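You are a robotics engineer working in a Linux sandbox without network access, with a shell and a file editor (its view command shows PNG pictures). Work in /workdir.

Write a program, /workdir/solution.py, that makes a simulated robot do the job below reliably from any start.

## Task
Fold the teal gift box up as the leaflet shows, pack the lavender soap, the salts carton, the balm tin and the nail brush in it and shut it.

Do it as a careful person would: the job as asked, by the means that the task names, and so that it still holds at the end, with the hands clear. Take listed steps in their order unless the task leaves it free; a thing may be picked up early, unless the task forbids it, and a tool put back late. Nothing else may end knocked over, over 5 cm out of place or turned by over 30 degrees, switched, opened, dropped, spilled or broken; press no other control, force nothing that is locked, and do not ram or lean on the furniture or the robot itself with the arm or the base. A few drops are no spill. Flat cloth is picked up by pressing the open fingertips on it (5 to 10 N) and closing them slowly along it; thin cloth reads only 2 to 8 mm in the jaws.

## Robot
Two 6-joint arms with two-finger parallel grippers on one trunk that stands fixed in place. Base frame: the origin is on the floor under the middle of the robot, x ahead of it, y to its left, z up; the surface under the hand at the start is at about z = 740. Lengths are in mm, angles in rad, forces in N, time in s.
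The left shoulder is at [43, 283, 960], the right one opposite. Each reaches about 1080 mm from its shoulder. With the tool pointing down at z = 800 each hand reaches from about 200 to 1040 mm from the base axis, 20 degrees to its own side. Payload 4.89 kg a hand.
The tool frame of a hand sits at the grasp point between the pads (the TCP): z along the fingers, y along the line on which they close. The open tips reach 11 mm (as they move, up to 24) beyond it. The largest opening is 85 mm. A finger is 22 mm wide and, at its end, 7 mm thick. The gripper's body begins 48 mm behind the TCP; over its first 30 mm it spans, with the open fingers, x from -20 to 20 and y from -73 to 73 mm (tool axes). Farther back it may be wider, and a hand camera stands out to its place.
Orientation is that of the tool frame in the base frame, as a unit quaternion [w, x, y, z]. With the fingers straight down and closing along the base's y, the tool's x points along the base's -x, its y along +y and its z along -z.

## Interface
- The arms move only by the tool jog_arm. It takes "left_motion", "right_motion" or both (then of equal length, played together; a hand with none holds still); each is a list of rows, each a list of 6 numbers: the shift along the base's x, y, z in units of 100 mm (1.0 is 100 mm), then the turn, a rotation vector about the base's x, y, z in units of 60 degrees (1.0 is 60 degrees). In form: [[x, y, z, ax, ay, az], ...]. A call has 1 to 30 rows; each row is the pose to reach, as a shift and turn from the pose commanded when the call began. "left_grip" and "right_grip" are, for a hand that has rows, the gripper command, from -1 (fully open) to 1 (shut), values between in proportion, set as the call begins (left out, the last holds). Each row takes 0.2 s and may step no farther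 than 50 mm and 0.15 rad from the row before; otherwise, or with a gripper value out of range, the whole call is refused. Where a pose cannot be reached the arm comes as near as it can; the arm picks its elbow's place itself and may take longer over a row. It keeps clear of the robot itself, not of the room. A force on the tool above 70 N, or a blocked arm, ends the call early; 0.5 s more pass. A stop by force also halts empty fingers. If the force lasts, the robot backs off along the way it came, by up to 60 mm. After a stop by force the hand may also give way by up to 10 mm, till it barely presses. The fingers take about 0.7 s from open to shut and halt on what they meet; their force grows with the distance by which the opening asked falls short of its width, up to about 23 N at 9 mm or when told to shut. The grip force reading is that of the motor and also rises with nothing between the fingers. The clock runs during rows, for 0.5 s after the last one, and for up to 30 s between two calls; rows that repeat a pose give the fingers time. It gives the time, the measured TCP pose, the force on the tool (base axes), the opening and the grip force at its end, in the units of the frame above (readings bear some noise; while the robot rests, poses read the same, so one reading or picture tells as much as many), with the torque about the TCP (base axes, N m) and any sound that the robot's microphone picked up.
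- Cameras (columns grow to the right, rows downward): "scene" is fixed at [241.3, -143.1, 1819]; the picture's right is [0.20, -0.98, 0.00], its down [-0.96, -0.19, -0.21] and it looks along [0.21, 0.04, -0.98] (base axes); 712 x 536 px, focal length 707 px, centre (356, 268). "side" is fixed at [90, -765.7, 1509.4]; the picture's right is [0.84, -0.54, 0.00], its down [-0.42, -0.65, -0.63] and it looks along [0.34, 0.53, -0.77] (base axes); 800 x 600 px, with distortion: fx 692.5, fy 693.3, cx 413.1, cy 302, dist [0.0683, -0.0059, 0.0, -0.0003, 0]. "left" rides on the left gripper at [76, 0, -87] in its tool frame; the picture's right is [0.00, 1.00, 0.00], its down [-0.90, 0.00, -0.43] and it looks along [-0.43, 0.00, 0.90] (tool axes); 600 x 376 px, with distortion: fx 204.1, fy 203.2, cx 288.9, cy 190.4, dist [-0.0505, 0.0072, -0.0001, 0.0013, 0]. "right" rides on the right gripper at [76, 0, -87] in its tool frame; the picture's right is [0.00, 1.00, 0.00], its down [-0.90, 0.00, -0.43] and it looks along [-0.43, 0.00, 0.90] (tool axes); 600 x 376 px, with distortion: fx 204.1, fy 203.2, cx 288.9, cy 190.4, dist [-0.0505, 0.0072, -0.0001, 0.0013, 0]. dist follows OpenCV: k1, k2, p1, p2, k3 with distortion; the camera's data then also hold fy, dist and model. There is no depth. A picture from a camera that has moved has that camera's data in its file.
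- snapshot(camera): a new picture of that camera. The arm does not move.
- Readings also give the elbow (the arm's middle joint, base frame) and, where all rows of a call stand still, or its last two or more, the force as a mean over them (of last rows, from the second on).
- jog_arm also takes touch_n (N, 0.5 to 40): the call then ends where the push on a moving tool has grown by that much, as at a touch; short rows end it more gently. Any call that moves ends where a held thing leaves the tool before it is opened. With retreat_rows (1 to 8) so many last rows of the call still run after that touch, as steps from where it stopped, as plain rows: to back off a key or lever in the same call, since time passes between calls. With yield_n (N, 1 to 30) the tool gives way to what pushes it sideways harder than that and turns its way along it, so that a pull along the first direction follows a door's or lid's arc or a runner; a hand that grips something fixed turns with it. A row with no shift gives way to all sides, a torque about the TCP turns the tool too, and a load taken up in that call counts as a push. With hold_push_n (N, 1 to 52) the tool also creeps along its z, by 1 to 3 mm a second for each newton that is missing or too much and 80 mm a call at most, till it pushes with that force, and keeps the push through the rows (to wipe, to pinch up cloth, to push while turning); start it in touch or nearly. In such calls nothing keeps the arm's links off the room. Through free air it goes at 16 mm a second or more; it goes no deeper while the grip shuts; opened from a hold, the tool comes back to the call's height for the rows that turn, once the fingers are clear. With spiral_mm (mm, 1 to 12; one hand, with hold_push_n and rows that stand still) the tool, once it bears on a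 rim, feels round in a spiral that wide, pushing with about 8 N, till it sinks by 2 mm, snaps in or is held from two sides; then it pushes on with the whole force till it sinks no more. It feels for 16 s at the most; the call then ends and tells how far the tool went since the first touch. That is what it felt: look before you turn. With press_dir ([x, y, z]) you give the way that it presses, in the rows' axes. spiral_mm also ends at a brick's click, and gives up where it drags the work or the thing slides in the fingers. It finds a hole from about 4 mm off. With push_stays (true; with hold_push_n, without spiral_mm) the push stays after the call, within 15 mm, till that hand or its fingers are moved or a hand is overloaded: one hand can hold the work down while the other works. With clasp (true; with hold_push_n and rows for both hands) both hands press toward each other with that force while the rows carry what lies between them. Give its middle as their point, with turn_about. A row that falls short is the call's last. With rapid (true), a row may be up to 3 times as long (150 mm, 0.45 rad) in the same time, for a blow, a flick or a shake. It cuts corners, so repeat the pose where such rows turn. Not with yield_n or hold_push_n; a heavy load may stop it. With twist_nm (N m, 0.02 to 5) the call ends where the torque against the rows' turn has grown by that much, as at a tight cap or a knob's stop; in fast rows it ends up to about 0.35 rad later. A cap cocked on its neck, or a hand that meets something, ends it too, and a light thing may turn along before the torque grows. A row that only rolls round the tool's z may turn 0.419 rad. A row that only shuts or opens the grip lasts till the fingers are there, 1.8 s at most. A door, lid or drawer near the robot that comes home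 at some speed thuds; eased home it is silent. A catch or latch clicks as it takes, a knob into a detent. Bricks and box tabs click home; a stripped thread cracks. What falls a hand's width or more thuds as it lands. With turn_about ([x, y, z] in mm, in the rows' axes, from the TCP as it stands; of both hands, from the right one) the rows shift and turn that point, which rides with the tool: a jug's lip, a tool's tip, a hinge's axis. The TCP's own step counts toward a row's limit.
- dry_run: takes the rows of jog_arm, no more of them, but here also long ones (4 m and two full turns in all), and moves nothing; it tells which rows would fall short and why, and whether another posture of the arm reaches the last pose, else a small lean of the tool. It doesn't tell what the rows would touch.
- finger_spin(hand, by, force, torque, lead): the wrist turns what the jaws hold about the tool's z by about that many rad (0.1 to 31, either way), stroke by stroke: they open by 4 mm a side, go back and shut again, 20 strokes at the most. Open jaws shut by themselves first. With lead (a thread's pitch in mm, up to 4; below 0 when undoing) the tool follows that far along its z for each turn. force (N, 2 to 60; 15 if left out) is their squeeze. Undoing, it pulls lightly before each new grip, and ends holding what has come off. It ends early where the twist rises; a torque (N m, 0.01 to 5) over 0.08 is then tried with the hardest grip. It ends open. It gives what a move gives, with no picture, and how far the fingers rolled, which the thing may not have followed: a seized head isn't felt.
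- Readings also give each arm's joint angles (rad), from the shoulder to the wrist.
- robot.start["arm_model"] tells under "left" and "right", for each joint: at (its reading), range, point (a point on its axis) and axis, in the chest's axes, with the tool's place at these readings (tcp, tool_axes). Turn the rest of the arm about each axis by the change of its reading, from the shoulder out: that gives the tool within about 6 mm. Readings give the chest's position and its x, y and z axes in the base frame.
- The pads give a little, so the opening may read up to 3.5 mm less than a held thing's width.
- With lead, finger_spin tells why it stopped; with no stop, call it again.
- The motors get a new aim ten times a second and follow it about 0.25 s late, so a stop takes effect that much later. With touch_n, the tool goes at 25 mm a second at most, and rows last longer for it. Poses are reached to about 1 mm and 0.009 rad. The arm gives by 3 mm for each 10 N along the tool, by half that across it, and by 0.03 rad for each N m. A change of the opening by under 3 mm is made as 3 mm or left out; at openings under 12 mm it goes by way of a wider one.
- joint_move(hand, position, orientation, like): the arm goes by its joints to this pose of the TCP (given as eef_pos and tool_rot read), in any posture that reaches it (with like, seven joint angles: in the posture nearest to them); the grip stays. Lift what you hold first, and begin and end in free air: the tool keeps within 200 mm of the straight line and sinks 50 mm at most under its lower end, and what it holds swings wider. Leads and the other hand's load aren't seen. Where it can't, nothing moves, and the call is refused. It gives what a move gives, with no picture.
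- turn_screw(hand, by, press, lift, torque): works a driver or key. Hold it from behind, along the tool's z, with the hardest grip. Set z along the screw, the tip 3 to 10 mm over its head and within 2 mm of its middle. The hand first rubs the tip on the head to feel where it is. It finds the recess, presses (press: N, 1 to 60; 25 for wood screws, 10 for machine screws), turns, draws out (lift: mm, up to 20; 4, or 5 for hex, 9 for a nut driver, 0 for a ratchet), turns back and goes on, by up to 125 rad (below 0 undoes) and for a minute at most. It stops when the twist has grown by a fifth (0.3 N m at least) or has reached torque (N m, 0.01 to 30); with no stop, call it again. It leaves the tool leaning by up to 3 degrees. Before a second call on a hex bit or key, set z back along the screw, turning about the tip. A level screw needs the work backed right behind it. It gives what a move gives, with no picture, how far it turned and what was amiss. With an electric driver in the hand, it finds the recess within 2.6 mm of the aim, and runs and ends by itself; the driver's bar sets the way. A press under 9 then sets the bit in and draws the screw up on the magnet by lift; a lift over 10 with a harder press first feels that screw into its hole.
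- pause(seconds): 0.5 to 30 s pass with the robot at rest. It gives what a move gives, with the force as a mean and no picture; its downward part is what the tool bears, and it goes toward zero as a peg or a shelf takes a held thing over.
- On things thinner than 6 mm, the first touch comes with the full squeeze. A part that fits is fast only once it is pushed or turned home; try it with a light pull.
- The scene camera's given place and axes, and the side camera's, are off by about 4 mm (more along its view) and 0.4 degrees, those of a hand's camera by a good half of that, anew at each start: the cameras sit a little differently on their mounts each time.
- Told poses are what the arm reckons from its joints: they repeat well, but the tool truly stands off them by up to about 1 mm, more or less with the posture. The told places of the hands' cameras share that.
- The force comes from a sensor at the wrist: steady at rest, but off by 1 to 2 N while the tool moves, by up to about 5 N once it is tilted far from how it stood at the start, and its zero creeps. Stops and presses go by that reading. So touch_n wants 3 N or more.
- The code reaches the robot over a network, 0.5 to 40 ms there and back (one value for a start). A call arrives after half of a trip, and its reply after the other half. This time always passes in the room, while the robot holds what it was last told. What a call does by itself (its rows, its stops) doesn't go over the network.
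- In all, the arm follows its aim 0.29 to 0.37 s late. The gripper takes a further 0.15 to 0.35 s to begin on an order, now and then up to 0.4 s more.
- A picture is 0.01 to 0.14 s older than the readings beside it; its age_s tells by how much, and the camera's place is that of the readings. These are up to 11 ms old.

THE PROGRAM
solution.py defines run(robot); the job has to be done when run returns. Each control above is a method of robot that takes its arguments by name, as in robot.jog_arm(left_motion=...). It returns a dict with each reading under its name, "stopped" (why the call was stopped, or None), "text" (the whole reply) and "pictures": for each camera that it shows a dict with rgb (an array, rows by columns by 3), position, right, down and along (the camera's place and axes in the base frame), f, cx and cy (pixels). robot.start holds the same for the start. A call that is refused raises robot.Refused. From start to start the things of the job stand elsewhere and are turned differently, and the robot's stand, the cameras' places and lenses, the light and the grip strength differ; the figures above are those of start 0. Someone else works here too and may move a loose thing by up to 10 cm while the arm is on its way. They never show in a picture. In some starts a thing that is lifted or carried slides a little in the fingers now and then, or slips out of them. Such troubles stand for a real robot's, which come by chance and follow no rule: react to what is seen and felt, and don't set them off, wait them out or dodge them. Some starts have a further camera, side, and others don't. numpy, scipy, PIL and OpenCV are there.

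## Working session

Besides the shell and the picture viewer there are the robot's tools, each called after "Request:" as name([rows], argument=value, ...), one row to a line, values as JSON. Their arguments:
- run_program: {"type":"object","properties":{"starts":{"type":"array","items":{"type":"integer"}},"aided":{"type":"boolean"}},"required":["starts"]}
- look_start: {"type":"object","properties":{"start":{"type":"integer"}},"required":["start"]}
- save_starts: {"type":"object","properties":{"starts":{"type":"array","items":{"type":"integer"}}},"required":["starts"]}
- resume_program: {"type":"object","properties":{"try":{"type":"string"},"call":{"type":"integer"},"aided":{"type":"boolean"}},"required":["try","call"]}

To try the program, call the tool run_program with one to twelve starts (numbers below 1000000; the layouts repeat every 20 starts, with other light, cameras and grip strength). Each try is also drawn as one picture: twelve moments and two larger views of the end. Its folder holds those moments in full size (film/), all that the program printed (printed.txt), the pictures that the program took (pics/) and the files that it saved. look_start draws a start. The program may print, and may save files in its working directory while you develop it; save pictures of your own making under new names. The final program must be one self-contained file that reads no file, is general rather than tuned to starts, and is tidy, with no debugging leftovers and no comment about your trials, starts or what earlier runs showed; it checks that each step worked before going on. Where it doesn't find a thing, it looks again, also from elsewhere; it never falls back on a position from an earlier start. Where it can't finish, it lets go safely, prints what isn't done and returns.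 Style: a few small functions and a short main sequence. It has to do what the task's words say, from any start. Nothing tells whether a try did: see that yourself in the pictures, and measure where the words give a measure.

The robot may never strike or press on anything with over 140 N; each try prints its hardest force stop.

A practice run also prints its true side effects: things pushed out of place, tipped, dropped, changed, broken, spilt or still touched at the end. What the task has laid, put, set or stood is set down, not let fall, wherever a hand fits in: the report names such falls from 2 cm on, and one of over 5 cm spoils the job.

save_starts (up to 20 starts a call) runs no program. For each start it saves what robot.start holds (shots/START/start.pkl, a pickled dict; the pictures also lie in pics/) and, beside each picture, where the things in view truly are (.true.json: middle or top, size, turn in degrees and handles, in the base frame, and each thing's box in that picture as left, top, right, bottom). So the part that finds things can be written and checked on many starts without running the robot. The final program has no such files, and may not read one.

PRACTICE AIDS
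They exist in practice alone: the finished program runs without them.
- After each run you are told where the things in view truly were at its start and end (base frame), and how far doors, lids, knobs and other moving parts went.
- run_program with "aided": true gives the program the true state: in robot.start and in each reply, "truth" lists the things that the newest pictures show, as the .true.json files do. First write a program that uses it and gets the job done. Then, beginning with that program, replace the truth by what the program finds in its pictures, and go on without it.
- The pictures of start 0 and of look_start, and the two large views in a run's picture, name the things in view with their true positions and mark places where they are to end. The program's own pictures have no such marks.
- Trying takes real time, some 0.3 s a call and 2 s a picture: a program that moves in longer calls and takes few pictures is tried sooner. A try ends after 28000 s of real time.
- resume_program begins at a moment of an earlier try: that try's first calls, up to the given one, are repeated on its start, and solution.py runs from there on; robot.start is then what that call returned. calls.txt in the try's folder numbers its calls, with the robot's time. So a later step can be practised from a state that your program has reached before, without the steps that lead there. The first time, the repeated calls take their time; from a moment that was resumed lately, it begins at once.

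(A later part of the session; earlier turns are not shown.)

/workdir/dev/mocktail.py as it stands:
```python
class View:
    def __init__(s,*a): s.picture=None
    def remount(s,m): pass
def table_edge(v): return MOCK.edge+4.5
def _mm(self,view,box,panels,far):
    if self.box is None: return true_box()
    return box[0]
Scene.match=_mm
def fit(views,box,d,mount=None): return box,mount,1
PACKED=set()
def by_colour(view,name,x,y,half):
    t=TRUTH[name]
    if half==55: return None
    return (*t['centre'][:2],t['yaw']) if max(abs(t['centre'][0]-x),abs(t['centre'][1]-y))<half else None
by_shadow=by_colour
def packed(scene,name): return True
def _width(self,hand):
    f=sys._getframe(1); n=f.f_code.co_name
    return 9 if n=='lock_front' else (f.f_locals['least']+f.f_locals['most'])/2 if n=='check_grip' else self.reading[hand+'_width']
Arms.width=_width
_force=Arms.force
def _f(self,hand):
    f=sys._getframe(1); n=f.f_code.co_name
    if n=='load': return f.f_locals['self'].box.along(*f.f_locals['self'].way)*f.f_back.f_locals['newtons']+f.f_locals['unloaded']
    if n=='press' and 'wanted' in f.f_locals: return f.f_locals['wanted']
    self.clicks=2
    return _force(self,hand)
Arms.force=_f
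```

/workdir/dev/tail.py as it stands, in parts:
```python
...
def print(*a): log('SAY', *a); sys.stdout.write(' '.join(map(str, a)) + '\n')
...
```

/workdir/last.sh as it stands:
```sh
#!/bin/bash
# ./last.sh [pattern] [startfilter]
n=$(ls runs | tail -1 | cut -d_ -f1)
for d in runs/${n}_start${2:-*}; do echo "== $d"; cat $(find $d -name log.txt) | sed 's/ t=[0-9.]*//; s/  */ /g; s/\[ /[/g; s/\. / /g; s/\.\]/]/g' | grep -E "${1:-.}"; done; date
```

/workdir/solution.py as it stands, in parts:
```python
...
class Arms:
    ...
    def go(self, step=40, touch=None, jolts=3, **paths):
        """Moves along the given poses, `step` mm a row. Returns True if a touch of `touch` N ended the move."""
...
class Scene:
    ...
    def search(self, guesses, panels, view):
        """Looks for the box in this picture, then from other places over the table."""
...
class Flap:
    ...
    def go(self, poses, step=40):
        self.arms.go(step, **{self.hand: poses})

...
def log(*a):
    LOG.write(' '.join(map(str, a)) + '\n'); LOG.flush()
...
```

```bash
cd /workdir; ls runs/022_start4 runs/022_start4/film; for s in 5 6 11 14 16 19 10 49 55; do echo "== $s"; grep -h BEND runs/022_start$s/log.txt $(find runs/022_start$s -name log.txt) 2>/dev/null | head -1; ./last.sh . $s | awk '/STEP lid flap/{p=0} /STEP lid #/{p=1} p' | sed -n '5,13p' | cut -c1-170; done
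```

```text
runs/022_start4:
calls.txt
data.pkl
film
film.png
log.txt
pics
printed.txt
solution.py

runs/022_start4/film:
00_0s.png
01_36s.png
02_59s.png
03_97s.png
04_142s.png
05_207s.png
06_260s.png
07_362s.png
08_500s.png
09_661s.png
10_735s.png
11_862s.png
== 5
BEND 142
 [press:512] #339 l:-38,80,59 F-1,-3,16 box(1,3,0)
 [shut:796] #340 l:F-1,-3,16 r:21,-224,114 F0,-1,0 w62 box(1,3,0)
 [shut:797] #341 l:F-1,-3,16 r:22,-54,196 F0,-1,0 w62 box(1,3,0) lid=6
 !#342 ["stopped in row 13 (right hand): the force on the tool changed by as much as was asked; the commanded pose now lies on the row's li"]
 [shut:798] #343 l:-37,81,58 F2,1,12 box(3,2,1) lid=55 flap=78
 [shut:798] #343 l:F2,1,12 r:22,56,130 F0,-1,1 w62 box(3,2,1)
 [let_go:405] #344 l:-40,82,109 F-3,2,-2 box(6,0,6) flap=53
 [let_go:405] #345 r:23,55,132 F3,-5,4 w62 box(6,-1,6)
LOOK #348 share 0.59 far 45
== 6
BEND 136
 [press:512] #339 l:-38,80,57 F-1,2,17
 [shut:796] #340 l:F-1,2,17 r:21,-221,119 F0,0,1 w62
 [shut:797] #341 l:F-1,1,17 r:21,-53,196 F0,-1,1 w62 lid=6
 !#342 ["stopped in row 13 (right hand): the force on the tool changed by as much as was asked; the commanded pose now lies on the row's li"]
 [shut:798] #343 l:-38,80,56 F1,2,12 box(2,-1,2) lid=56
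 [shut:798] #343 l:F1,2,12 r:22,56,130 F-1,0,1 w62 box(2,-1,2)
 [let_go:405] #344 l:-39,81,110 F-4,4,0 box(5,-4,6) flap=49
 [let_go:405] #345 r:23,55,131 F2,-4,4 w63 box(5,-4,6)
LOOK #348 share 0.59 far 45
== 11
BEND 142
 [press:512] #307 l:-38,80,58 F-1,1,15
 [shut:796] #308 l:F-1,1,15 r:22,-220,120 F2,0,-1 w62
 [shut:797] #309 l:F-1,2,15 r:22,-54,196 F1,0,-1 w63 lid=6
 !#310 ["stopped in row 13 (right hand): the force on the tool changed by as much as was asked; the commanded pose now lies on the row's li"]
 [shut:798] #311 l:-38,81,57 F-2,6,14 lid=55
 [shut:798] #311 l:F-2,6,14 r:22,56,131 F1,-1,1 w63
 [let_go:405] #312 l:-39,82,109 F-3,7,-2 box(5,-4,6) flap=55
 [let_go:404] #313 r:22,56,131 F0,0,0 w81 box(5,-5,7) flap=62
 [let_go:405] #314 r:22,56,131 F0,0,1 w81 box(5,-5,7)
== 14
BEND 148
 [press:512] #350 l:-37,80,59 F1,-3,14
 [shut:796] #351 l:F0,-3,14 r:22,-222,119 F1,3,1 w62
 [shut:797] #352 l:F1,-3,13 r:22,-54,196 F1,2,1 w62 lid=6
 !#353 ["stopped in row 13 (right hand): the force on the tool changed by as much as was asked; the commanded pose now lies on the row's li"]
 [shut:798] #354 l:-38,80,59 F0,-1,16 lid=55
 [shut:798] #354 l:F0,-1,16 r:21,56,130 F2,2,1 w62
 [let_go:405] #355 l:-39,82,107 F-3,3,-4 box(4,-0,5) lid=53 flap=62
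 [let_go:405] #356 r:23,55,132 F5,-3,6 w63 box(4,-0,5)
LOOK #359 share 0.58 far 45
== 16
BEND 136
 [press:512] #347 l:-38,80,58 F-2,1,16
 [shut:796] #348 l:F-3,1,16 r:22,-226,111 F1,-1,0 w62
 [shut:797] #349 l:F-2,1,15 r:22,-54,196 F1,-2,1 w63 lid=6
 !#350 ["stopped in row 13 (right hand): the force on the tool changed by as much as was asked; the commanded pose now lies on the row's li"]
 [shut:798] #351 l:-38,80,57 F-2,2,12 box(1,0,2) lid=55 flap=76
 [shut:798] #351 l:F-2,2,12 r:23,55,131 F0,-1,1 w63 box(1,0,2)
 [let_go:405] #352 l:-39,81,109 F-3,3,-1 box(5,-3,8) flap=51
 [let_go:404] #353 r:22,56,130 F0,-1,2 w80 box(5,-5,9) flap=58
 [let_go:405] #354 r:22,56,130 F0,-1,2 w80 box(5,-5,9)
== 19
BEND 142
 [press:512] #332 l:-39,80,57 F0,1,13
 [shut:796] #333 l:F0,1,13 r:21,-220,121 F0,1,1 w62
 [shut:797] #334 l:F0,1,13 r:22,-53,196 F-1,0,1 w62 lid=6
 !#335 ["stopped in row 13 (right hand): the force on the tool changed by as much as was asked; the commanded pose now lies on the row's li"]
 [shut:798] #336 l:-38,80,56 F1,1,11 box(2,-1,2) lid=56 flap=75
 [shut:798] #336 l:F1,1,11 r:21,56,129 F0,-1,1 w62 box(2,-1,2)
 [let_go:405] #337 l:-40,82,109 F-2,3,-3 box(6,-4,7) flap=50
 [let_go:405] #338 r:23,55,131 F3,-4,6 w63 box(6,-4,7)
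LOOK #341 share 0.68 far 45 at 179,-164,10 err 7.9,-45.9,0.2 top=92/82 bw=39/42 lid=53/25 flap=74/64
== 10
BEND 136
 [press:512] #313 l:-38,80,58 F0,0,13
 [shut:796] #314 l:F-1,0,13 r:22,-220,119 F1,-1,0 w62
 [shut:797] #315 l:F0,1,14 r:22,-54,196 F1,-2,0 w63 lid=6
 [shut:798] #316 l:F-1,7,8 r:23,59,126 F1,-6,7 w64 box(2,-0,2) lid=58 flap=70
 [tuck:787] #317 l:F0,0,-1 r:22,24,102 F0,0,1 w63 box(4,-11,3) lid=69 flap=80
 [tuck:789] #318 l:F0,0,-1 r:22,33,78 F-1,0,3 w63 box(4,-11,3) lid=78 flap=82
 !#319 ["stopped in row 1 (right hand): the force on the tool changed by as much as was asked; the commanded pose now lies on the row's lin"]
 [tuck:790] #319 l:F0,0,-1 r:23,34,78 F-1,1,4 w62 box(4,-11,3) flap=85
 [tuck:787] #320 l:F0,0,-1 r:21,17,98 F1,1,1 w61 box(3,-19,2) lid=72 flap=78
== 49
BEND 148
 [press:512] #313 l:-38,80,58 F-3,1,12
 [shut:796] #314 l:F-3,2,13 r:21,-221,119 F0,-1,0 w62
 [shut:797] #315 l:F-3,2,12 r:22,-54,196 F-1,-2,0 w62 lid=6
 [shut:798] #316 l:F-2,2,12 r:22,59,123 F0,-1,1 w62 lid=59
 [tuck:787] #317 l:F-2,2,12 r:22,24,103 F0,1,1 w62 lid=67 flap=100
 [tuck:789] #318 l:F-2,1,12 r:22,32,79 F0,1,1 w62 lid=76 flap=104
 [tuck:790] #319 l:F-2,2,12 r:22,33,68 F1,2,2 w62 lid=81 flap=105
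 [shut:801] #320 l:F-2,2,12 r:22,65,91 F0,0,1 w62 lid=78 flap=96
 [shut:802] #321 l:F-2,2,12 r:22,68,60 F0,0,2 w62 lid=93 flap=87
== 55
BEND 142
 [press:512] #326 l:-39,80,57 F-2,4,13
 [press:512] #327 l:-38,81,57 F-3,4,15
 [shut:796] #328 l:F-2,4,15 r:21,-221,119 F0,2,0 w62
 [shut:797] #329 l:F-2,4,15 r:21,-53,196 F0,1,0 w63 lid=6
 [shut:798] #330 l:F-2,4,15 r:21,60,123 F1,0,0 w63 lid=59
 [tuck:787] #331 l:F-1,5,15 r:21,25,103 F0,2,2 w63 lid=67 flap=96
 [tuck:789] #332 l:F-1,4,15 r:21,32,78 F2,0,2 w63 lid=77 flap=100
 [tuck:790] #333 l:F-2,4,15 r:21,34,69 F1,0,1 w63 lid=81
 [shut:801] #334 l:F-2,5,15 r:21,66,91 F0,1,1 w62 lid=78 flap=96
```

```bash
cd /workdir; ./last.sh . 13 | awk '/STEP balm/{p=1} p' | head -24 | cut -c1-200; ./last.sh . 5 | tail -22 | cut -c1-200; ls runs/022_start13/pics | tail -50 | tr '\n' ' '
```

```text
STEP balm tin #339
INBOX balm tin None err None ('true', array([10.7, 370.5]), 9.0, 0)
FIND balm tin [12.6 369.8 45 ] err [1.9 -0.8 -79 ] ('true', array([10.7, 370.5]), 9.0, 0)
 [pack:747] #344 l:12,370,45 F-1,-1,0 w61
 [pack:748] #345 l:12,370,7 F0,0,0 w61
 [pack:750] #346 l:12,370,8 F-1,0,-1 w40
 !#347 ['stopped in row 18 (left hand): the held thing left the tool; the commanded pose is now the measured one']
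 [pack:754] #347 l:31,123,78 F0,0,0 w36
 [let_go:405] #348 l:31,123,110 F-1,-1,-1 w36
 [let_go:405] #349 r:51,-320,225 F2,0,-1
LOOK #352 share 0.97 far 45 at 164,-132,-1 err -0.8,-0.6,0.2
SAY The balm tin is not done yet: stopped in row 18 (left hand): the held thing left the tool; the commanded pose is now the measured one.
INBOX balm tin None err None ('true', array([113.5, 156.3]), 9.0, 180)
 [let_go:405] #369 l:114,563,259 F-1,-1,0
 [let_go:405] #370 r:50,-319,225 F1,0,0
LOOK #373 share 0.97 far 45 at 164,-131,-1 err -0.4,-0.5,0.2
INBOX balm tin None err None ('true', array([113.2, 156.1]), 9.0, 180)
SAY The balm tin is not done yet: the balm tin was not seen.
INBOX balm tin None err None ('true', array([113.2, 156.1]), 9.0, 180)
 [let_go:405] #390 l:114,563,259 F-1,0,0
 [let_go:405] #391 r:50,-319,225 F0,0,0
LOOK #394 share 0.97 far 45 at 164,-131,-1 err -0.8,-0.3,0.2
INBOX balm tin None err None ('true', array([113.5, 156 ]), 9.0, 180)
SAY The balm tin is not done yet: the balm tin was not seen.
STEP lid #335
 [press:504] #336 l:-38,80,134 F0,-2,0 r:25,-260,240 F0,0,0 w62 box(1,3,0)
 [press:505] #337 l:-38,80,63 F0,-2,0 box(1,3,0)
 [press:507] #338 l:-38,80,59 F-1,-1,13 box(1,3,0)
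 [press:512] #339 l:-38,80,59 F-1,-3,16 box(1,3,0)
 [shut:796] #340 l:F-1,-3,16 r:21,-224,114 F0,-1,0 w62 box(1,3,0)
 [shut:797] #341 l:F-1,-3,16 r:22,-54,196 F0,-1,0 w62 box(1,3,0) lid=6
 !#342 ["stopped in row 13 (right hand): the force on the tool changed by as much as was asked; the commanded pose now lies on the row's li"]
 [shut:798] #343 l:-37,81,58 F2,1,12 box(3,2,1) lid=55 flap=78
 [shut:798] #343 l:F2,1,12 r:22,56,130 F0,-1,1 w62 box(3,2,1)
 [let_go:405] #344 l:-40,82,109 F-3,2,-2 box(6,0,6) flap=53
 [let_go:405] #345 r:23,55,132 F3,-5,4 w62 box(6,-1,6)
LOOK #348 share 0.59 far 45
LOOK #348 share 0.39 far 200
LOOK #350 share 0.26 far 45
LOOK #350 share 0.52 far 200
 !#351 ['left hand out of reach, approached as far as the arm can: row 5 (row 5: joint 3 at its end (1 is at the shoulder); short by 10.0 m']
SAY Stopped: out of reach Not done: lid.
 [let_go:405] #352 l:73,-139,259 F0,0,0 box(7,7,8) bw=42 lid=25 flap=64
 [let_go:405] #353 r:14,-320,225 F1,0,0 box(7,7,8)
WATCH | bw=41.8 lid=24.6 flap=63.8 | bw=41.8 lid=24.6 flap=63.8 | bw=41.8 lid=24.6 flap=63.8 | bw=41.8 lid=24.6 flap=63.8 | bw=41.8 lid=24.6 flap=63.8
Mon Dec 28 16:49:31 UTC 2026
462_left.json 462_left.png 467_left.json 467_left.png 469_left.json 469_left.png 472_left.json 472_left.png 474_left.json 474_left.png 476_left.json 476_left.png 478_left.json 478_left.png 480_left.json 480_left.png 482_left.json 482_left.png 484_left.json 484_left.png 489_left.json 489_left.png 491_left.json 491_left.png 493_left.json 493_left.png 495_left.json 495_left.png 497_left.json 497_left.png 499_left.json 499_left.png 501_left.json 501_left.png 503_left.json 503_left.png 505_left.json 505_left.png 511_left.json 511_left.png 515_left.json 515_left.png 517_left.json 517_left.png 520_left.json 520_left.png 522_left.json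 522_left.png 525_left.json 525_left.png 
```

```bash
cd /workdir; for r in runs/021_* runs/022_*; do echo "$r: $(grep -h SAY $r/log.txt | grep -v 'The lid is' | sed 's/SAY The //; s/ is not done yet//' | cut -c1-70 | tr '\n' '|')"; done; cat dev/t8.py dev/t7.py
```

```text
runs/021_start12: box is folded, packed and shut.|
runs/021_start3: near side: the picture does not show it in place.|SAY Stopped: the lid did not work out. Not done: lid.|
runs/021_start40: box is folded, packed and shut.|
runs/021_start41: box is folded, packed and shut.|
runs/021_start42: box is folded, packed and shut.|
runs/021_start47: lavender soap: the fingers shut to 38 mm.|lavender soap: stopped in row 5 (left hand): the held thing left the t|lavender soap: stopped in row 10 (left hand): the held thing left the |SAY Stopped: the lid did not work out. Not done: lid.|
runs/021_start49: box is folded, packed and shut.|
runs/021_start55: front wall: the picture does not show it in place.|SAY Stopped: the lid did not work out. Not done: lid.|
runs/021_start57: box is folded, packed and shut.|
runs/021_start8: lavender soap: stopped in row 12 (left hand): the held thing left the |SAY Stopped: the lid did not work out. Not done: lid.|
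runs/022_start10: SAY Stopped: the lid did not work out. Not done: lid.|
runs/022_start11: SAY Stopped: the lid did not work out. Not done: lid.|
runs/022_start13: near side: its edge did not lift.|near side: the picture does not show it in place.|balm tin: stopped in row 18 (left hand): the held thing left the tool;|balm tin: the balm tin was not seen.|balm tin: the balm tin was not seen.|balm tin: the balm tin was not seen.|balm tin: the balm tin was not seen.|balm tin: the balm tin was not seen.|SAY Stopped: the balm tin did not work out. Not done: balm tin, nail b|
runs/022_start14: near side: the picture does not show it in place.|near side: the picture does not show it in place.|SAY Stopped: the lid did not work out. Not done: lid.|
runs/022_start16: front wall: the picture does not show it in place.|salts carton: the fingers shut to 34 mm.|SAY Stopped: the lid did not work out. Not done: lid.|
runs/022_start18: box is folded, packed and shut.|
runs/022_start19: nail brush: the fingers shut to 24 mm.|SAY Stopped: the lid did not work out. Not done: lid.|
runs/022_start4: SAY Stopped: the lid did not work out. Not done: lid.|
runs/022_start49: box is folded, packed and shut.|
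runs/022_start5: lavender soap: a finger came down on it.|SAY Stopped: out of reach. Not done: lid.|
runs/022_start55: box is folded, packed and shut.|
runs/022_start6: balm tin: the fingers shut to 35 mm.|SAY Stopped: the lid did not work out. Not done: lid.|
# replays the looks of a run offline
import sys,glob; sys.path.insert(0,'/workdir/dev')
exec(open('/workdir/dev/t7.py').read().split('if __name__')[0])
exec(''.join(open(f'/workdir/src/{n}.py').read() for n in ('g_fold','h_pack','i_main')))
SH = {n: {'back wall': 'bw', 'front wall': 'fw', 'wall top': 'top', 'inner wall': 'iw', 'lid': 'lid', 'lid flap': 'flap', 'far wing': 'Fwg', 'near wing': 'Nwg'}.get(n) or n[0].upper() + ''.join(w[0] for w in n.split()[1:]) for n in PANELS}
_fit=fit; G={}
def fit(*a):
    r=_fit(*a); G['s']=r[2]; return r
ST=steps(0)
def replay(run):
    D=get(run); sc=Scene.__new__(Scene); out=[]; last=None; E=[]
    for d in D:
        if d['n']==last or d['n']<8: continue
        last=d['n']; v=View(d['picture'],d['mount']); t=Box(*d['truth']); h=Box(*d['box'])
        if not hasattr(sc,'box'): sc.box=h
        st=[s for s in ST if d['panels'] and list(s[3])[:1]==list(d['panels'])[:1] and len(s[3])==len(d['panels']) and abs(s[3][d['panels'][0]]-h[d['panels'][0]])<5]
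        exp=dict(st[0][3]) if st else {} if abs(h.yaw)>1e-9 else dict(x=h.x,y=h.y,yaw=0)
        sc.over=lambda *a:v; sc.edge=300; sc.snap=lambda *a:v
        t0=time.time()
        try: sc.look(exp)
        except Trouble: out.append(f'#{last} FAIL {G["s"]:.2f}'); continue
        b=sc.box; e=np.array([b.x-t.x,b.y-t.y,b.yaw-t.yaw]); E.append(e)
        o=f"#{last} {G['s']:.2f} {e}"+''.join(f" {SH[n]}={b[n]:.0f}/{t[n]:.0f}" for n in exp if n in PANELS)
        if st and worked(sc,st[0][0],st[0][1],st[0][3]): sc.box=settled(sc.box,exp) if 'settled' in globals() else sc.box
        elif st: o+=' NOT'
        if b['back wall']>20 and not exp:
            for n in THINGS:
                s=sc.in_box(n); T=d['things'][n]; ins=T and np.abs(t.inward(*T['centre'][:2])).max()<80
                if bool(s)!=bool(ins): o+=f' !!{n} {s}'
                elif s and n=='nail brush': o+=f" brush{np.array(s[:2])-T['centre'][:2]}"
        out.append(o)
    return f'== {run} {time.time()-t0:.1f}s\n'+'\n'.join(out)
if __name__=='__main__':
    from multiprocessing import Pool
    for r in Pool(2).imap(replay,sys.argv[1:]): print(r.replace('[ ','[').replace('  ',' '))
import sys,pickle,time; import numpy as np
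exec(''.join(open(f'/workdir/src/{n}.py').read() for n in ('a_base','b_model','c_see','d_things','e_move','f_look')))
np.set_printoptions(precision=1,suppress=True,linewidth=200)
def overlay(v,box,crop=None):
    im=cv2.resize(v.picture['rgb'][:,:,::-1],None,fx=2,fy=2,interpolation=cv2.INTER_CUBIC).copy()
    im[cv2.resize((~v.clear).astype('u1'),None,fx=2,fy=2)>0]//=2
    rim=v.rim(box); P=np.concatenate(list(v.outlines(box)))[rim]; m=v.misses(box,rim)
    for p,e in zip(P,m): cv2.circle(im,tuple(np.int32(p*2+1)),1,(0,0,255) if abs(e)>2 else (0,255,255) if abs(e)>1 else (0,200,0),-1)
    return im
def get(run,n=None):
    D=pickle.load(open(f'/workdir/runs/{run}/data.pkl','rb'))
    return D if n is None else [d for d in D if d['n']==n][0]
if __name__=='__main__':
    ims=[]
    for a in sys.argv[1:]:
        run,n=a.split(':'); d=get(run,int(n)); v=View(d['picture'],d['mount'])
        ims.append(overlay(v,Box(*(d['truth'] or d['box'])))[:520,200:1000])
    if len(ims)%2: ims.append(ims[0]*0)
    cv2.imwrite('/workdir/v/m.png',np.vstack([np.hstack(ims[i:i+2]) for i in range(0,len(ims),2)]))
```

```bash
cd /workdir; cd runs/022_start13/pics; ls | tr '\n' ' ' | cut -c1-1500; python3 - <<'E'
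import cv2,numpy as np,glob
fs=sorted(glob.glob('*_left.png'))
print(len(fs))
pick=[f for f in fs if 340<=int(f[:3])<=362]
print(pick)
ims=[cv2.imread(f) for f in pick[:6]]
while len(ims)%2: ims.append(ims[0]*0)
cv2.imwrite('/workdir/v/m.png',np.vstack([np.hstack(ims[i:i+2]) for i in range(0,len(ims),2)]))
E
```

```text
000_left.json 000_left.png 000_right.json 000_right.png 000_scene.json 000_scene.png 000_side.json 000_side.png 005_left.json 005_left.png 009_left.json 009_left.png 013_left.json 013_left.png 022_left.json 022_left.png 031_left.json 031_left.png 054_left.json 054_left.png 093_left.json 093_left.png 125_left.json 125_left.png 133_left.json 133_left.png 149_left.json 149_left.png 165_left.json 165_left.png 180_left.json 180_left.png 188_left.json 188_left.png 204_left.json 204_left.png 219_left.json 219_left.png 239_left.json 239_left.png 262_left.json 262_left.png 269_left.json 269_left.png 289_left.json 289_left.png 296_left.json 296_left.png 304_left.json 304_left.png 325_left.json 325_left.png 344_left.json 344_left.png 359_left.json 359_left.png 361_left.json 361_left.png 363_left.json 363_left.png 374_left.json 374_left.png 376_left.json 376_left.png 378_left.json 378_left.png 389_left.json 389_left.png 391_left.json 391_left.png 393_left.json 393_left.png 403_left.json 403_left.png 405_left.json 405_left.png 407_left.json 407_left.png 409_left.json 409_left.png 411_left.json 411_left.png 413_left.json 413_left.png 415_left.json 415_left.png 417_left.json 417_left.png 419_left.json 419_left.png 424_left.json 424_left.png 426_left.json 426_left.png 428_left.json 428_left.png 430_left.json 430_left.png 432_left.json 432_left.png 434_left.json 434_left.png 437_left.json 437_left.png 439_left.json 439_left.png 441_left.json 441_left.png 446_left.json 446_left.png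 448_left.js
84
['344_left.png', '359_left.png', '361_left.png']
```

View /workdir/v/m.png

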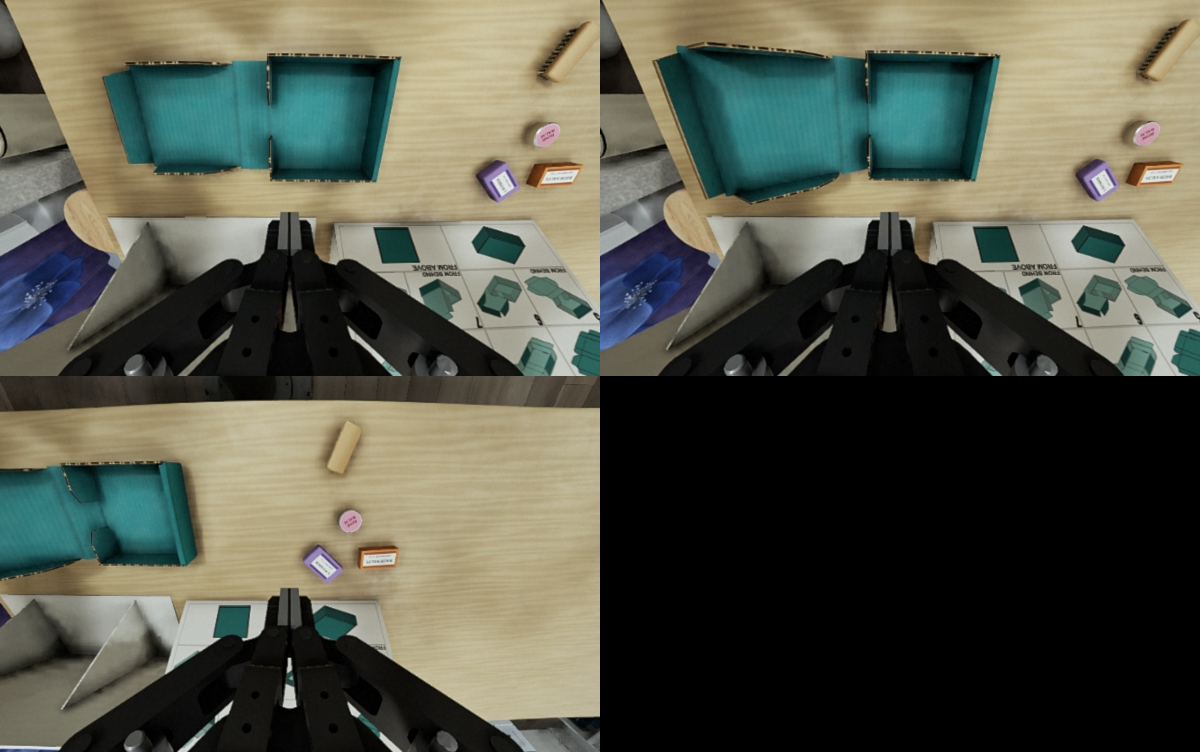

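```bash
cd /workdir; cd runs/022_start13/pics; python3 - <<'E'
import cv2,numpy as np,glob
pick=['%d_left.png'%n for n in (393,403,405,407)]
ims=[cv2.imread(f) for f in pick[:6]]
cv2.imwrite('/workdir/v/m.png',np.vstack([np.hstack(ims[i:i+2]) for i in range(0,len(ims),2)]))
E
```

```text
(no output)
```

View /workdir/v/m.png

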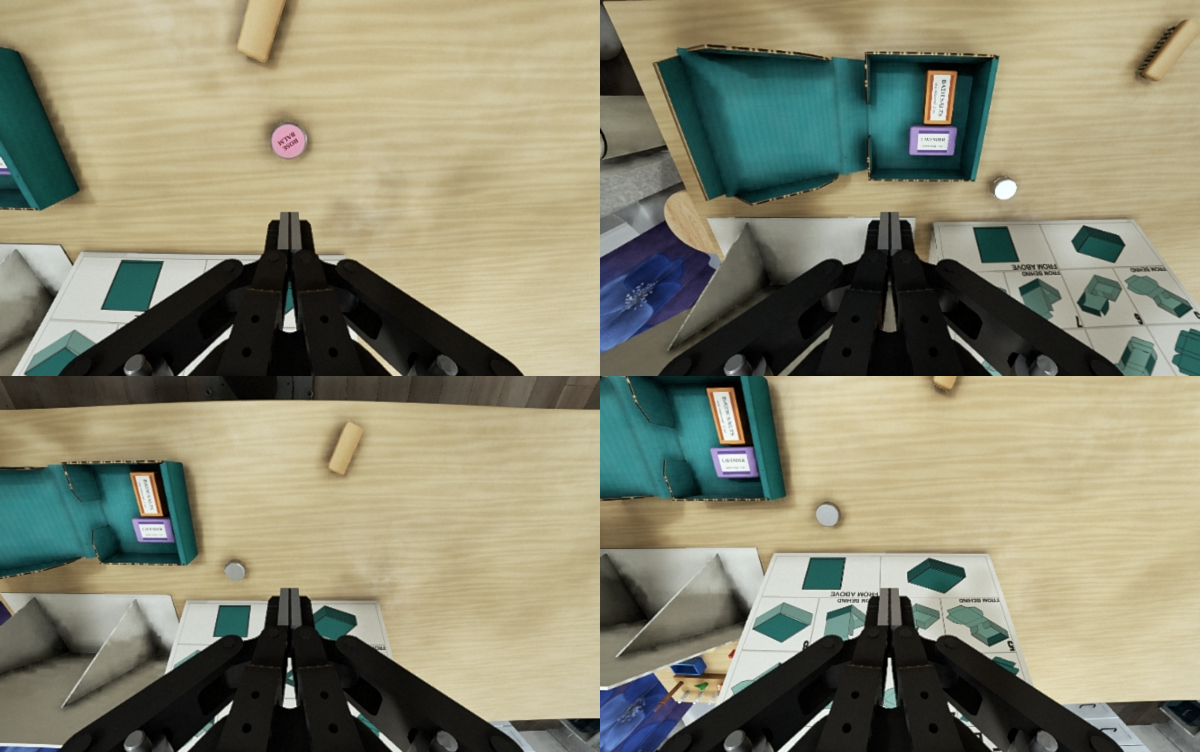

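```bash
cd /workdir; for s in 13 14; do ./last.sh . $s | awk '/STEP near side/{p=1} /STEP far back ear/{p=0} p' | grep -E 'prise|LOOK|SAY|fold_flap' | cut -c1-120 | sed 's/\[[a-z_]*:\([0-9]*\)\]/\1/; s/ r:F[-0-9,]*//' | awk '{printf "%s;", $0} /LOOK|SAY/{print ""}' ; done; grep -n "def prise" -A24 solution.py | grep -n "self.go" | cut -c1-60
```

```text
 613 #46 l:-151,35,80 F0,0,0; 577 #47 l:-151,35,8 F0,0,1; 579 #48 l:-143,35,-0 F-19,2,8; 588 #49 l:-130,35,21 F0,0,0; 590 #50 l:-151,35,13 F0,0,1; 577 #51 l:-151,35,8 F0,0,1; 579 #52 l:-142,35,-1 F-16,1,8; 585 #53 l:-142,35,-1 F-17,1,8; 588 #54 l:-129,35,21 F0,0,0 box(3,0,-2); 590 #55 l:-150,35,14 F0,0,1 box(3,0,-2); 577 #56 l:-151,35,8 F0,0,1 box(3,0,-2); 579 #57 l:-139,35,-1 F-13,1,7 box(3,0,-2); 585 #58 l:-139,35,-1 F-19,2,8 box(3,0,-2); 585 #59 l:-139,35,-0 F-22,1,10 box(3,0,-2); 588 #60 l:-126,35,18 F0,0,0 box(6,0,-3); 590 #61 l:-150,35,14 F0,0,0 box(6,0,-3); 577 #62 l:-151,35,8 F0,0,1 box(6,0,-3); 579 #63 l:-138,35,-0 F-4,1,6 box(6,0,-3); 585 #64 l:-136,35,-1 F-9,2,6 box(5,0,-3); 585 #65 l:-136,35,-1 F-17,1,7 box(6,0,-3); 588 #66 l:-124,35,18 F0,-1,0 box(7,0,-4); 590 #67 l:-150,35,14 F0,0,1 box(7,0,-4);LOOK #72 share 0.89 far 45 at 168,-230,-3 err 0.2,-0.7,-0.1 Ns=-2/0 Nfe=3/0? Nbe=-2/0;
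SAY The near side is not done yet: its edge did not lift.;
 613 #77 l:-151,36,81 F-1,0,0; 577 #78 l:-151,35,8 F0,0,1; 579 #79 l:-143,36,-1 F-19,1,8; 588 #80 l:-130,35,21 F0,0,0; 590 #81 l:-151,35,13 F0,0,0; 577 #82 l:-151,35,8 F0,0,0; 579 #83 l:-141,35,-0 F-13,1,9; 585 #84 l:-141,35,-0 F-19,0,10; 588 #85 l:-127,35,20 F0,0,0 box(4,-0,-2) Ns=3; 590 #86 l:-150,35,13 F0,0,0 box(4,-0,-2); 577 #87 l:-151,35,8 F0,0,0 box(4,-0,-2); 579 #88 l:-138,35,-0 F-11,0,9 box(4,-0,-2); 585 #89 l:-138,35,-0 F-20,0,11 box(4,-0,-2); 588 #90 l:-133,36,18 F-18,3,3 box(5,-0,-3) Ns=25; 590 #91 l:-151,35,13 F0,0,1 box(5,-0,-3) Ns=7; 616 #92 l:-149,35,2 F0,0,0 box(5,-0,-3); 617 #93 l:-103,35,39 F-1,1,0 box(5,-0,-3); 618 #94 l:-54,36,15 F0,0,0 box(5,-0,-3); 620 #96 l:-117,35,80 F-1,1,0 box(5,-0,-3);LOOK #99 share 0.86 far 45 at 169,-231,-6 err -0.1,-1.5,-0.3 Ns=47/7 Nfe=-6/0? Nbe=-15/0;
SAY The near side is not done yet: the picture does not show it in place.;
LOOK #106 share 0.81 far 45 at 163,-230,-1 err -0.2,-1.0,-0.4 Ns=47/7 Nbe=-15/0;
 613 #111 l:-150,35,80 F0,0,0; 616 #112 l:-149,35,1 F0,0,1; 617 #113 l:-103,35,38 F-5,1,1 Ns=79; 618 #114 l:-58,35,24 F-17,5,21 Ns=148 Nfe=-27 Nbe=-27; 620 #116 l:-117,36,80 F0,0,0 Ns=91 Nfe=-36 Nbe=-36;LOOK #119 share 0.84 far 45 at 161,-231,-2 err 0.1,-1.1,0.3 Ns=91/91 Nfe=-39/-36 Nbe=-41/-36;
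 613 #39 l:-150,36,80 F-1,0,0; 577 #40 l:-151,36,8 F0,0,0; 579 #41 l:-143,36,0 F-20,2,9; 588 #42 l:-130,36,21 F0,0,0; 590 #43 l:-150,36,13 F0,0,0; 577 #44 l:-151,35,8 F-1,0,1; 579 #45 l:-141,35,0 F-12,0,8; 585 #46 l:-140,35,0 F-20,2,9; 588 #47 l:-128,36,20 F0,0,0 box(5,1,-1); 590 #48 l:-150,36,14 F-1,0,0 box(5,1,-1); 577 #49 l:-150,36,8 F0,0,1 box(4,1,-1); 579 #50 l:-138,35,0 F-9,0,8 box(4,1,-1); 585 #51 l:-138,35,0 F-20,2,10 box(4,1,-1); 588 #52 l:-125,36,18 F0,0,0 box(7,-0,-3); 590 #53 l:-151,36,14 F0,0,0 box(7,1,-3); 577 #54 l:-151,36,8 F0,0,0 box(7,1,-3); 579 #55 l:-139,35,0 F-4,1,7 box(7,1,-3); 585 #56 l:-135,35,0 F-6,1,7 box(7,1,-3); 585 #57 l:-135,35,0 F-14,0,8 box(7,1,-3); 588 #58 l:-131,37,16 F-16,1,0 box(8,1,-3) Ns=18; 590 #59 l:-150,36,14 F-1,0,0 box(8,1,-4) Ns=2; 616 #60 l:-149,36,2 F0,0,0 box(8,1,-4); 617 #61 l:-103,36,39 F0,-1,-1 box(8,1,-4); 618 #62 l:-54,35,15 F0,-1,-1 box(7,1,-4); 620 #64 l:-118,36,80 F0,-1,-1 box(7,1,-4);LOOK #67 share 0.84 far 45 at 165,-222,-2 err -0.4,-1.1,0.0 Ns=50/2 Nfe=-4/0? Nbe=-14/0;
SAY The near side is not done yet: the picture does not show it in place.;
 613 #72 l:-150,35,80 F0,0,0; 616 #73 l:-149,36,2 F0,0,0; 617 #74 l:-101,36,39 F-1,-1,-1 Ns=4; 618 #75 l:-53,35,16 F0,-1,0; 620 #77 l:-116,36,80 F0,-2,-1;LOOK #80 share 0.85 far 45 at 164,-223,-3 err -0.6,-1.0,-0.7 Ns=49/4 Nfe=-7/0? Nbe=-14/0;
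SAY The near side is not done yet: the picture does not show it in place.;
 613 #85 l:-151,36,80 F0,0,0; 616 #86 l:-149,36,2 F0,0,0; 617 #87 l:-103,36,39 F-4,-3,0 Ns=76; 618 #88 l:-57,36,25 F-10,2,20 Ns=146 Nfe=-24 Nbe=-24; 620 #90 l:-118,36,81 F0,-2,-1 Ns=90 Nfe=-31 Nbe=-31;LOOK #93 share 0.87 far 45 at 163,-224,-3 err -0.1,-0.9,-0.4 Ns=90/90 Nfe=-33/-31 Nbe=-35/-31;
6:577-        self.go(self.at(self.length + 7, 8))
8:579-        self.go([self.at(self.length + 7, -below), sel
14:585-            self.go([self.edge(0, inset, below)] * 2,
17:588-        self.go(way + way[-1:] * 3)
19:590-        self.go([self.edge(angle * share, -8, 0) for 
```

```bash
cd /workdir; cat > dev/s1.py <<'E'
import re,glob,sys
for r in sorted(sum((glob.glob(f'/workdir/runs/{n}_start*') for n in sys.argv[1:]),[])):
    src=open(r+'/solution.py').read().split('\n')
    def line(pat): return [i+1 for i,l in enumerate(src) if pat in l][0]
    Lway=line('self.go(way + way[-1:]'); Lsc=line('(14, 20, 26, 32')
    L=open(r+'/log.txt').read().split('STEP ')[1:]
    o=r.split('/')[-1].ljust(12)
    for s in L:
        name=s.split(' #')[0]
        if name not in('far side','near side','near wing','lid flap','far wing'): continue
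        h='r' if name in('lid flap','far wing') else 'l'; ax=1 if name=='lid flap' else 0
        t=''
        for l in s.split('\n'):
            m=re.search(h+r':[-\d,]+ F([-\d]+),([-\d]+)',l)
            if f':{Lway}]' in l: t+='+' if abs(int(m.group(1+ax)))>1 else '-'
            if f':{Lsc}]' in l: t+='(%s)'%m.group(1+ax)
        o+=t.ljust(16)
    print(o)
E
python3 dev/s1.py 021 022
```

```text
021_start12 -+(5)           -+(-2)          +(-3)           +(-2)           +(3)            
021_start3  +(4)            ---+(0)(-4)     +(-4)           +(-3)           +(4)            
021_start40 -+(3)           +(-4)           +(-4)           +(-3)           -+(4)           
021_start41 +(4)            +(-3)           +(-4)           +(-3)           +(3)            
021_start42 +(4)            +(-4)           +(-4)           +(-3)           +(3)            
021_start47 +(5)            +(-4)           +(-4)           +(-3)           +(3)            
021_start49 +(2)            +(-5)           +(-6)           +(-4)           +(3)            
021_start55 +(4)            +(-4)           +(-4)           +(-1)           +(3)            
021_start57 +(3)            +(-4)           +(-4)           +(-3)           +(4)            
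021_start8  -+(4)           +(-3)           +(-4)           +(-2)           -+(5)           
022_start10 +(4)            +(-4)           +(-4)           +(-4)           +(5)            
022_start11 +(5)            +(-4)           +(-3)           +(-3)           +(5)            
022_start13 +(3)            ------+(-1)(-5) +(-6)           +(-3)           +(5)            
022_start14 +(3)            ---+(0)(-1)(-4) +(-4)           +(-2)           +(4)            
022_start16 +(3)            +(-3)           +(-3)           +(-4)           +(4)            
022_start18 +(4)            +(-4)           +(-4)           +(-3)           +(4)            
022_start19 +(3)            +(-4)           +(-4)           +(-2)           +(4)            
022_start4  +(4)            +(-3)           +(-4)           +(-3)           +(3)            
022_start49 +(2)            +(-5)           +(-5)           +(-4)           +(4)            
022_start5  -+(4)           -+(-4)          -+(-4)          +(-2)           -+(4)           
022_start55 +(4)            +(-3)           +(-4)           +(-2)           +(4)            
022_start6  +(3)            +(-4)           +(-4)           +(-3)           +(3)            
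```

```bash
cd /workdir; cat > dev/s2.py <<'E'
import re,glob,sys
name=sys.argv[1]
for r in sorted(sum((glob.glob(f'/workdir/runs/{n}_start*') for n in sys.argv[2:]),[])):
    src=open(r+'/solution.py').read().split('\n')
    def line(pat): return [i+1 for i,l in enumerate(src) if pat in l][0]
    Lway=line('self.go(way + way[-1:]')
    L=open(r+'/log.txt').read().split('\n')
    k=[i for i,l in enumerate(L) if l.startswith('STEP '+name)][0]
    j=[i for i,l in enumerate(L) if i>k and f':{Lway}]' in l][0]
    look=[l for l in L[:j] if l.startswith('LOOK')][-1]
    un=[l for l in L[k:j] if 'prise' in l][0]
    c=lambda l:re.sub(r'.*#\d+ ','',l)
    print(r.split('/')[-1][2:].ljust(10),re.search(r'err \S+',look).group(0).ljust(18),re.search(r'r:F\S+',un).group(0),'|',c(L[j-1]),'|',c(L[j]))
E
python3 dev/s2.py 'near side' 021 022; python3 dev/s2.py 'far side' 021 022 | grep -E 'start(3|13|14|12|5|8) '
```

```text
1_start12  err 0.4,0.8,-0.1   r:F5,1,37 | l:-143,35,-1 F-17,1,7 r:F6,0,36 | l:-131,35,22 F1,0,0 r:F6,0,37
1_start3   err 0.5,-0.5,-0.9  r:F5,0,36 | l:-144,36,-0 F-18,1,8 r:F7,0,35 | l:-132,36,22 F-1,0,0 r:F5,-1,36
1_start40  err 1.1,0.4,0.0    r:F5,-1,41 | l:-144,35,-1 F-19,3,7 r:F6,-1,40 | l:-138,36,22 F-18,3,4 r:F7,-1,39 Ns=26
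1_start41  err 1.2,-1.1,-0.5  r:F3,1,39 | l:-144,35,-1 F-17,0,10 r:F5,0,38 | l:-138,36,22 F-16,2,3 r:F7,1,37 Ns=26
1_start42  err 1.2,-0.2,-0.1  r:F3,1,39 | l:-144,36,-1 F-20,1,8 r:F4,0,38 | l:-138,37,20 F-18,3,3 r:F7,-1,36 Ns=24
1_start47  err 0.7,0.6,-0.6   r:F4,2,38 | l:-144,35,-1 F-19,2,8 r:F6,1,37 | l:-137,36,22 F-18,4,3 r:F8,-1,36 Ns=26
1_start49  err 0.6,0.1,0.2    r:F4,-1,41 | l:-144,35,-1 F-19,0,7 r:F5,-2,40 | l:-137,36,21 F-18,3,2 r:F8,-3,39 Ns=26
1_start55  err 0.9,-0.9,-0.2  r:F5,4,37 | l:-143,35,-1 F-19,0,7 r:F7,4,35 | l:-137,36,21 F-14,1,2 r:F7,1,35 Ns=26
1_start57  err -0.8,-0.4,-0.0 r:F5,0,37 | l:-143,35,-1 F-18,-1,7 r:F7,0,36 | l:-137,36,21 F-17,2,2 r:F8,0,36 Ns=25
1_start8   err 0.4,1.0,-0.0   r:F8,1,41 | l:-143,35,-1 F-16,0,9 r:F9,1,39 | l:-138,36,21 F-17,0,3 r:F10,1,39 Ns=26
2_start10  err -0.1,-0.4,0.1  r:F3,-1,38 | l:-144,35,-1 F-19,0,7 r:F4,-1,37 | l:-136,36,21 F-16,3,2 r:F8,0,36 box(2,0,-1) Ns=26
2_start11  err 0.3,-1.0,0.0   r:F5,1,37 | l:-144,35,-1 F-16,2,8 r:F7,1,36 | l:-137,36,22 F-16,2,4 r:F8,1,35 Ns=26
2_start13  err 0.6,-1.3,-0.2  r:F3,0,40 | l:-143,35,-0 F-19,2,8 r:F5,-2,37 | l:-130,35,21 F0,0,0 r:F5,-4,38
2_start14  err 0.1,-2.0,-0.5  r:F5,4,38 | l:-143,36,0 F-20,2,9 r:F6,3,37 | l:-130,36,21 F0,0,0 r:F5,0,37
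2_start16  err 1.8,-1.0,0.1   r:F5,1,40 | l:-144,36,-1 F-19,3,8 r:F7,0,39 | l:-138,36,23 F-17,3,4 r:F8,0,39 Ns=28
2_start18  err 1.1,-0.3,-0.2  r:F6,1,39 | l:-144,35,-0 F-20,2,11 r:F7,1,38 | l:-138,36,20 F-19,3,3 r:F9,0,38 Ns=24
2_start19  err 0.3,-1.4,0.5   r:F3,1,37 | l:-143,36,-1 F-18,3,8 r:F4,0,37 | l:-137,36,20 F-16,5,2 r:F7,0,35 Ns=23
2_start4   err 0.3,0.1,-0.2   r:F2,0,38 | l:-143,35,-1 F-19,1,7 r:F4,0,36 | l:-137,36,20 F-18,4,2 r:F6,0,36 Ns=24
2_start49  err 0.6,0.0,-0.1   r:F6,1,38 | l:-144,36,-0 F-19,1,7 r:F7,0,37 | l:-137,37,21 F-17,3,2 r:F8,-1,37 Ns=26
2_start5   err -0.2,-1.8,-0.3 r:F3,2,42 | l:-144,35,-0 F-18,1,9 r:F5,2,40 | l:-130,36,22 F0,0,0 r:F7,0,40
2_start55  err 0.6,-0.6,0.1   r:F5,4,36 | l:-144,35,-0 F-19,2,11 r:F7,4,36 | l:-138,36,22 F-16,1,2 r:F7,3,35 Ns=26
2_start6   err 1.5,-0.9,0.2   r:F5,1,41 | l:-144,36,-1 F-17,2,7 r:F6,0,40 | l:-138,37,22 F-18,3,4 r:F9,-1,39 Ns=26
1_start12  err 0.1,0.1,-0.1   r:F-7,2,40 | l:143,35,-1 F17,-2,1 r:F-8,2,42 | l:129,35,21 F1,0,0 r:F-9,2,41 Fs=6
1_start3   err 0.7,-0.0,-0.7  r:F-8,0,42 | l:142,36,-0 F17,-2,2 r:F-10,0,43 | l:135,37,23 F16,0,3 r:F-10,0,43 Fs=28
1_start8   err 0.4,1.0,-0.3   r:F-8,0,38 | l:143,35,-0 F17,-1,1 r:F-9,0,40 | l:129,35,20 F0,0,0 r:F-9,0,40 box(-0,-1,1) Fs=5
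2_start13  err 0.1,-0.5,0.1   r:F-6,1,41 | l:143,36,-0 F19,0,3 r:F-7,1,41 | l:136,36,24 F17,2,4 r:F-8,1,42 Fs=28
2_start14  err -0.1,-1.4,-0.7 r:F-7,3,39 | l:143,36,1 F18,-2,4 r:F-8,3,39 | l:137,37,23 F15,1,3 r:F-10,2,39 box(-1,1,2) Fs=26
2_start5   err -0.6,-2.6,-0.0 r:F-8,2,40 | l:142,35,-0 F18,-1,4 r:F-10,2,40 | l:129,35,20 F0,0,0 r:F-10,2,40
```

```bash
cd /workdir; export OMP_NUM_THREADS=1; python3 dev/t7.py 022_start4:317 022_start5:348 021_start55:$(grep LOOK runs/021_start55/log.txt | awk '{print $2}' | tr -d '#' | tail -7 | head -1) 022_start18:328; ./last.sh 'LOOK' 10 | tail -7 | cut -c1-150; cat > dev/s3.py <<'E'
import re,glob,sys,numpy as np
for r in sorted(sum((glob.glob(f'/workdir/runs/{n}_start*') for n in sys.argv[1:]),[])):
    src=open(r+'/solution.py').read().split('\n')
    def line(pat): return [i+1 for i,l in enumerate(src) if pat in l][0]
    A=line('np.linspace(90, bend, 8)'); B=line('np.linspace(bend, 90, 5)')
    L=open(r+'/log.txt').read().split('STEP ')[1:]
    o=r.split('/')[-1].ljust(12)
    for s in L:
        name=s.split(' #')[0]
        if name not in('far side','near side','near wing','lid flap','far wing'): continue
        h='r' if name in('lid flap','far wing') else 'l'
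        t=''
        for l in s.split('\n'):
            m=re.search(h+r':[-\d,]+ F([-\d]+),([-\d]+),([-\d]+)',l)
            if f':{A}]' in l: f=np.array(m.groups(),float)
            if f':{B}]' in l: t+='%.1f '%np.linalg.norm(f-np.array(m.groups(),float))
        o+=t.ljust(14)
    print(o)
E
python3 dev/s3.py 021 022
```

```text
LOOK #328 share 0.63 far 45 at 168,-188,1 err 0.5,-35.0,-0.0 bw=49/46 lid=52/42
LOOK #339 share 0.86 far 45 at 168,-201,1 err 0.3,-48.1,-0.1 bw=52/46 lid=53/42
LOOK #350 share 0.81 far 45 at 168,-185,1 err 0.4,-31.7,0.1 bw=50/46 lid=50/42
LOOK #361 share 0.81 far 45 at 168,-193,1 err 0.4,-39.9,-0.1 bw=53/46 lid=49/42
LOOK #372 share 0.82 far 45 at 169,-197,1 err 0.9,-43.8,0.2 bw=56/46 lid=47/42
LOOK #383 share 0.84 far 45 at 168,-192,1 err 0.4,-38.5,0.1 bw=53/46 lid=49/42
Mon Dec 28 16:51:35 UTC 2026
021_start12 20.3          23.0          5.1           3.3           5.0           
021_start3  21.2          1.0 25.6      4.2           3.0           4.1           
021_start40 19.5          22.2          4.2           3.3           4.5           
021_start41 20.8          23.7          3.2           3.6           5.2           
021_start42 20.3          23.9          4.6           4.6           4.1           
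021_start47 20.2          25.2          5.1           4.2           4.1           
021_start49 20.3          23.9          3.2           4.2           5.1           
021_start55 21.3          24.5          4.6           4.0           5.0           
021_start57 21.5          23.2          5.0           3.2           5.1           
021_start8  18.4          24.2          4.2           3.2           4.6           
022_start10 21.0          22.9          4.0           4.1           4.1           
022_start11 19.7          24.2          4.6           3.2           5.2           
022_start13 21.2          1.4 27.5      3.6           3.2           4.2           
022_start14 20.9          0.0 1.4 23.6  4.1           3.6           4.0           
022_start16 20.3          23.9          4.2           3.7           4.1           
022_start18 20.6          23.9          5.4           3.2           4.1           
022_start19 20.7          21.8          4.6           3.3           4.0           
022_start4  20.6          23.4          5.1           3.3           5.2           
022_start49 20.8          21.7          4.9           3.2           5.0           
022_start5  19.7          24.4          4.1           2.4           4.0           
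022_start55 21.9          24.2          5.0           3.7           4.0           
022_start6  21.0          25.3          4.5           3.0           4.1           
```

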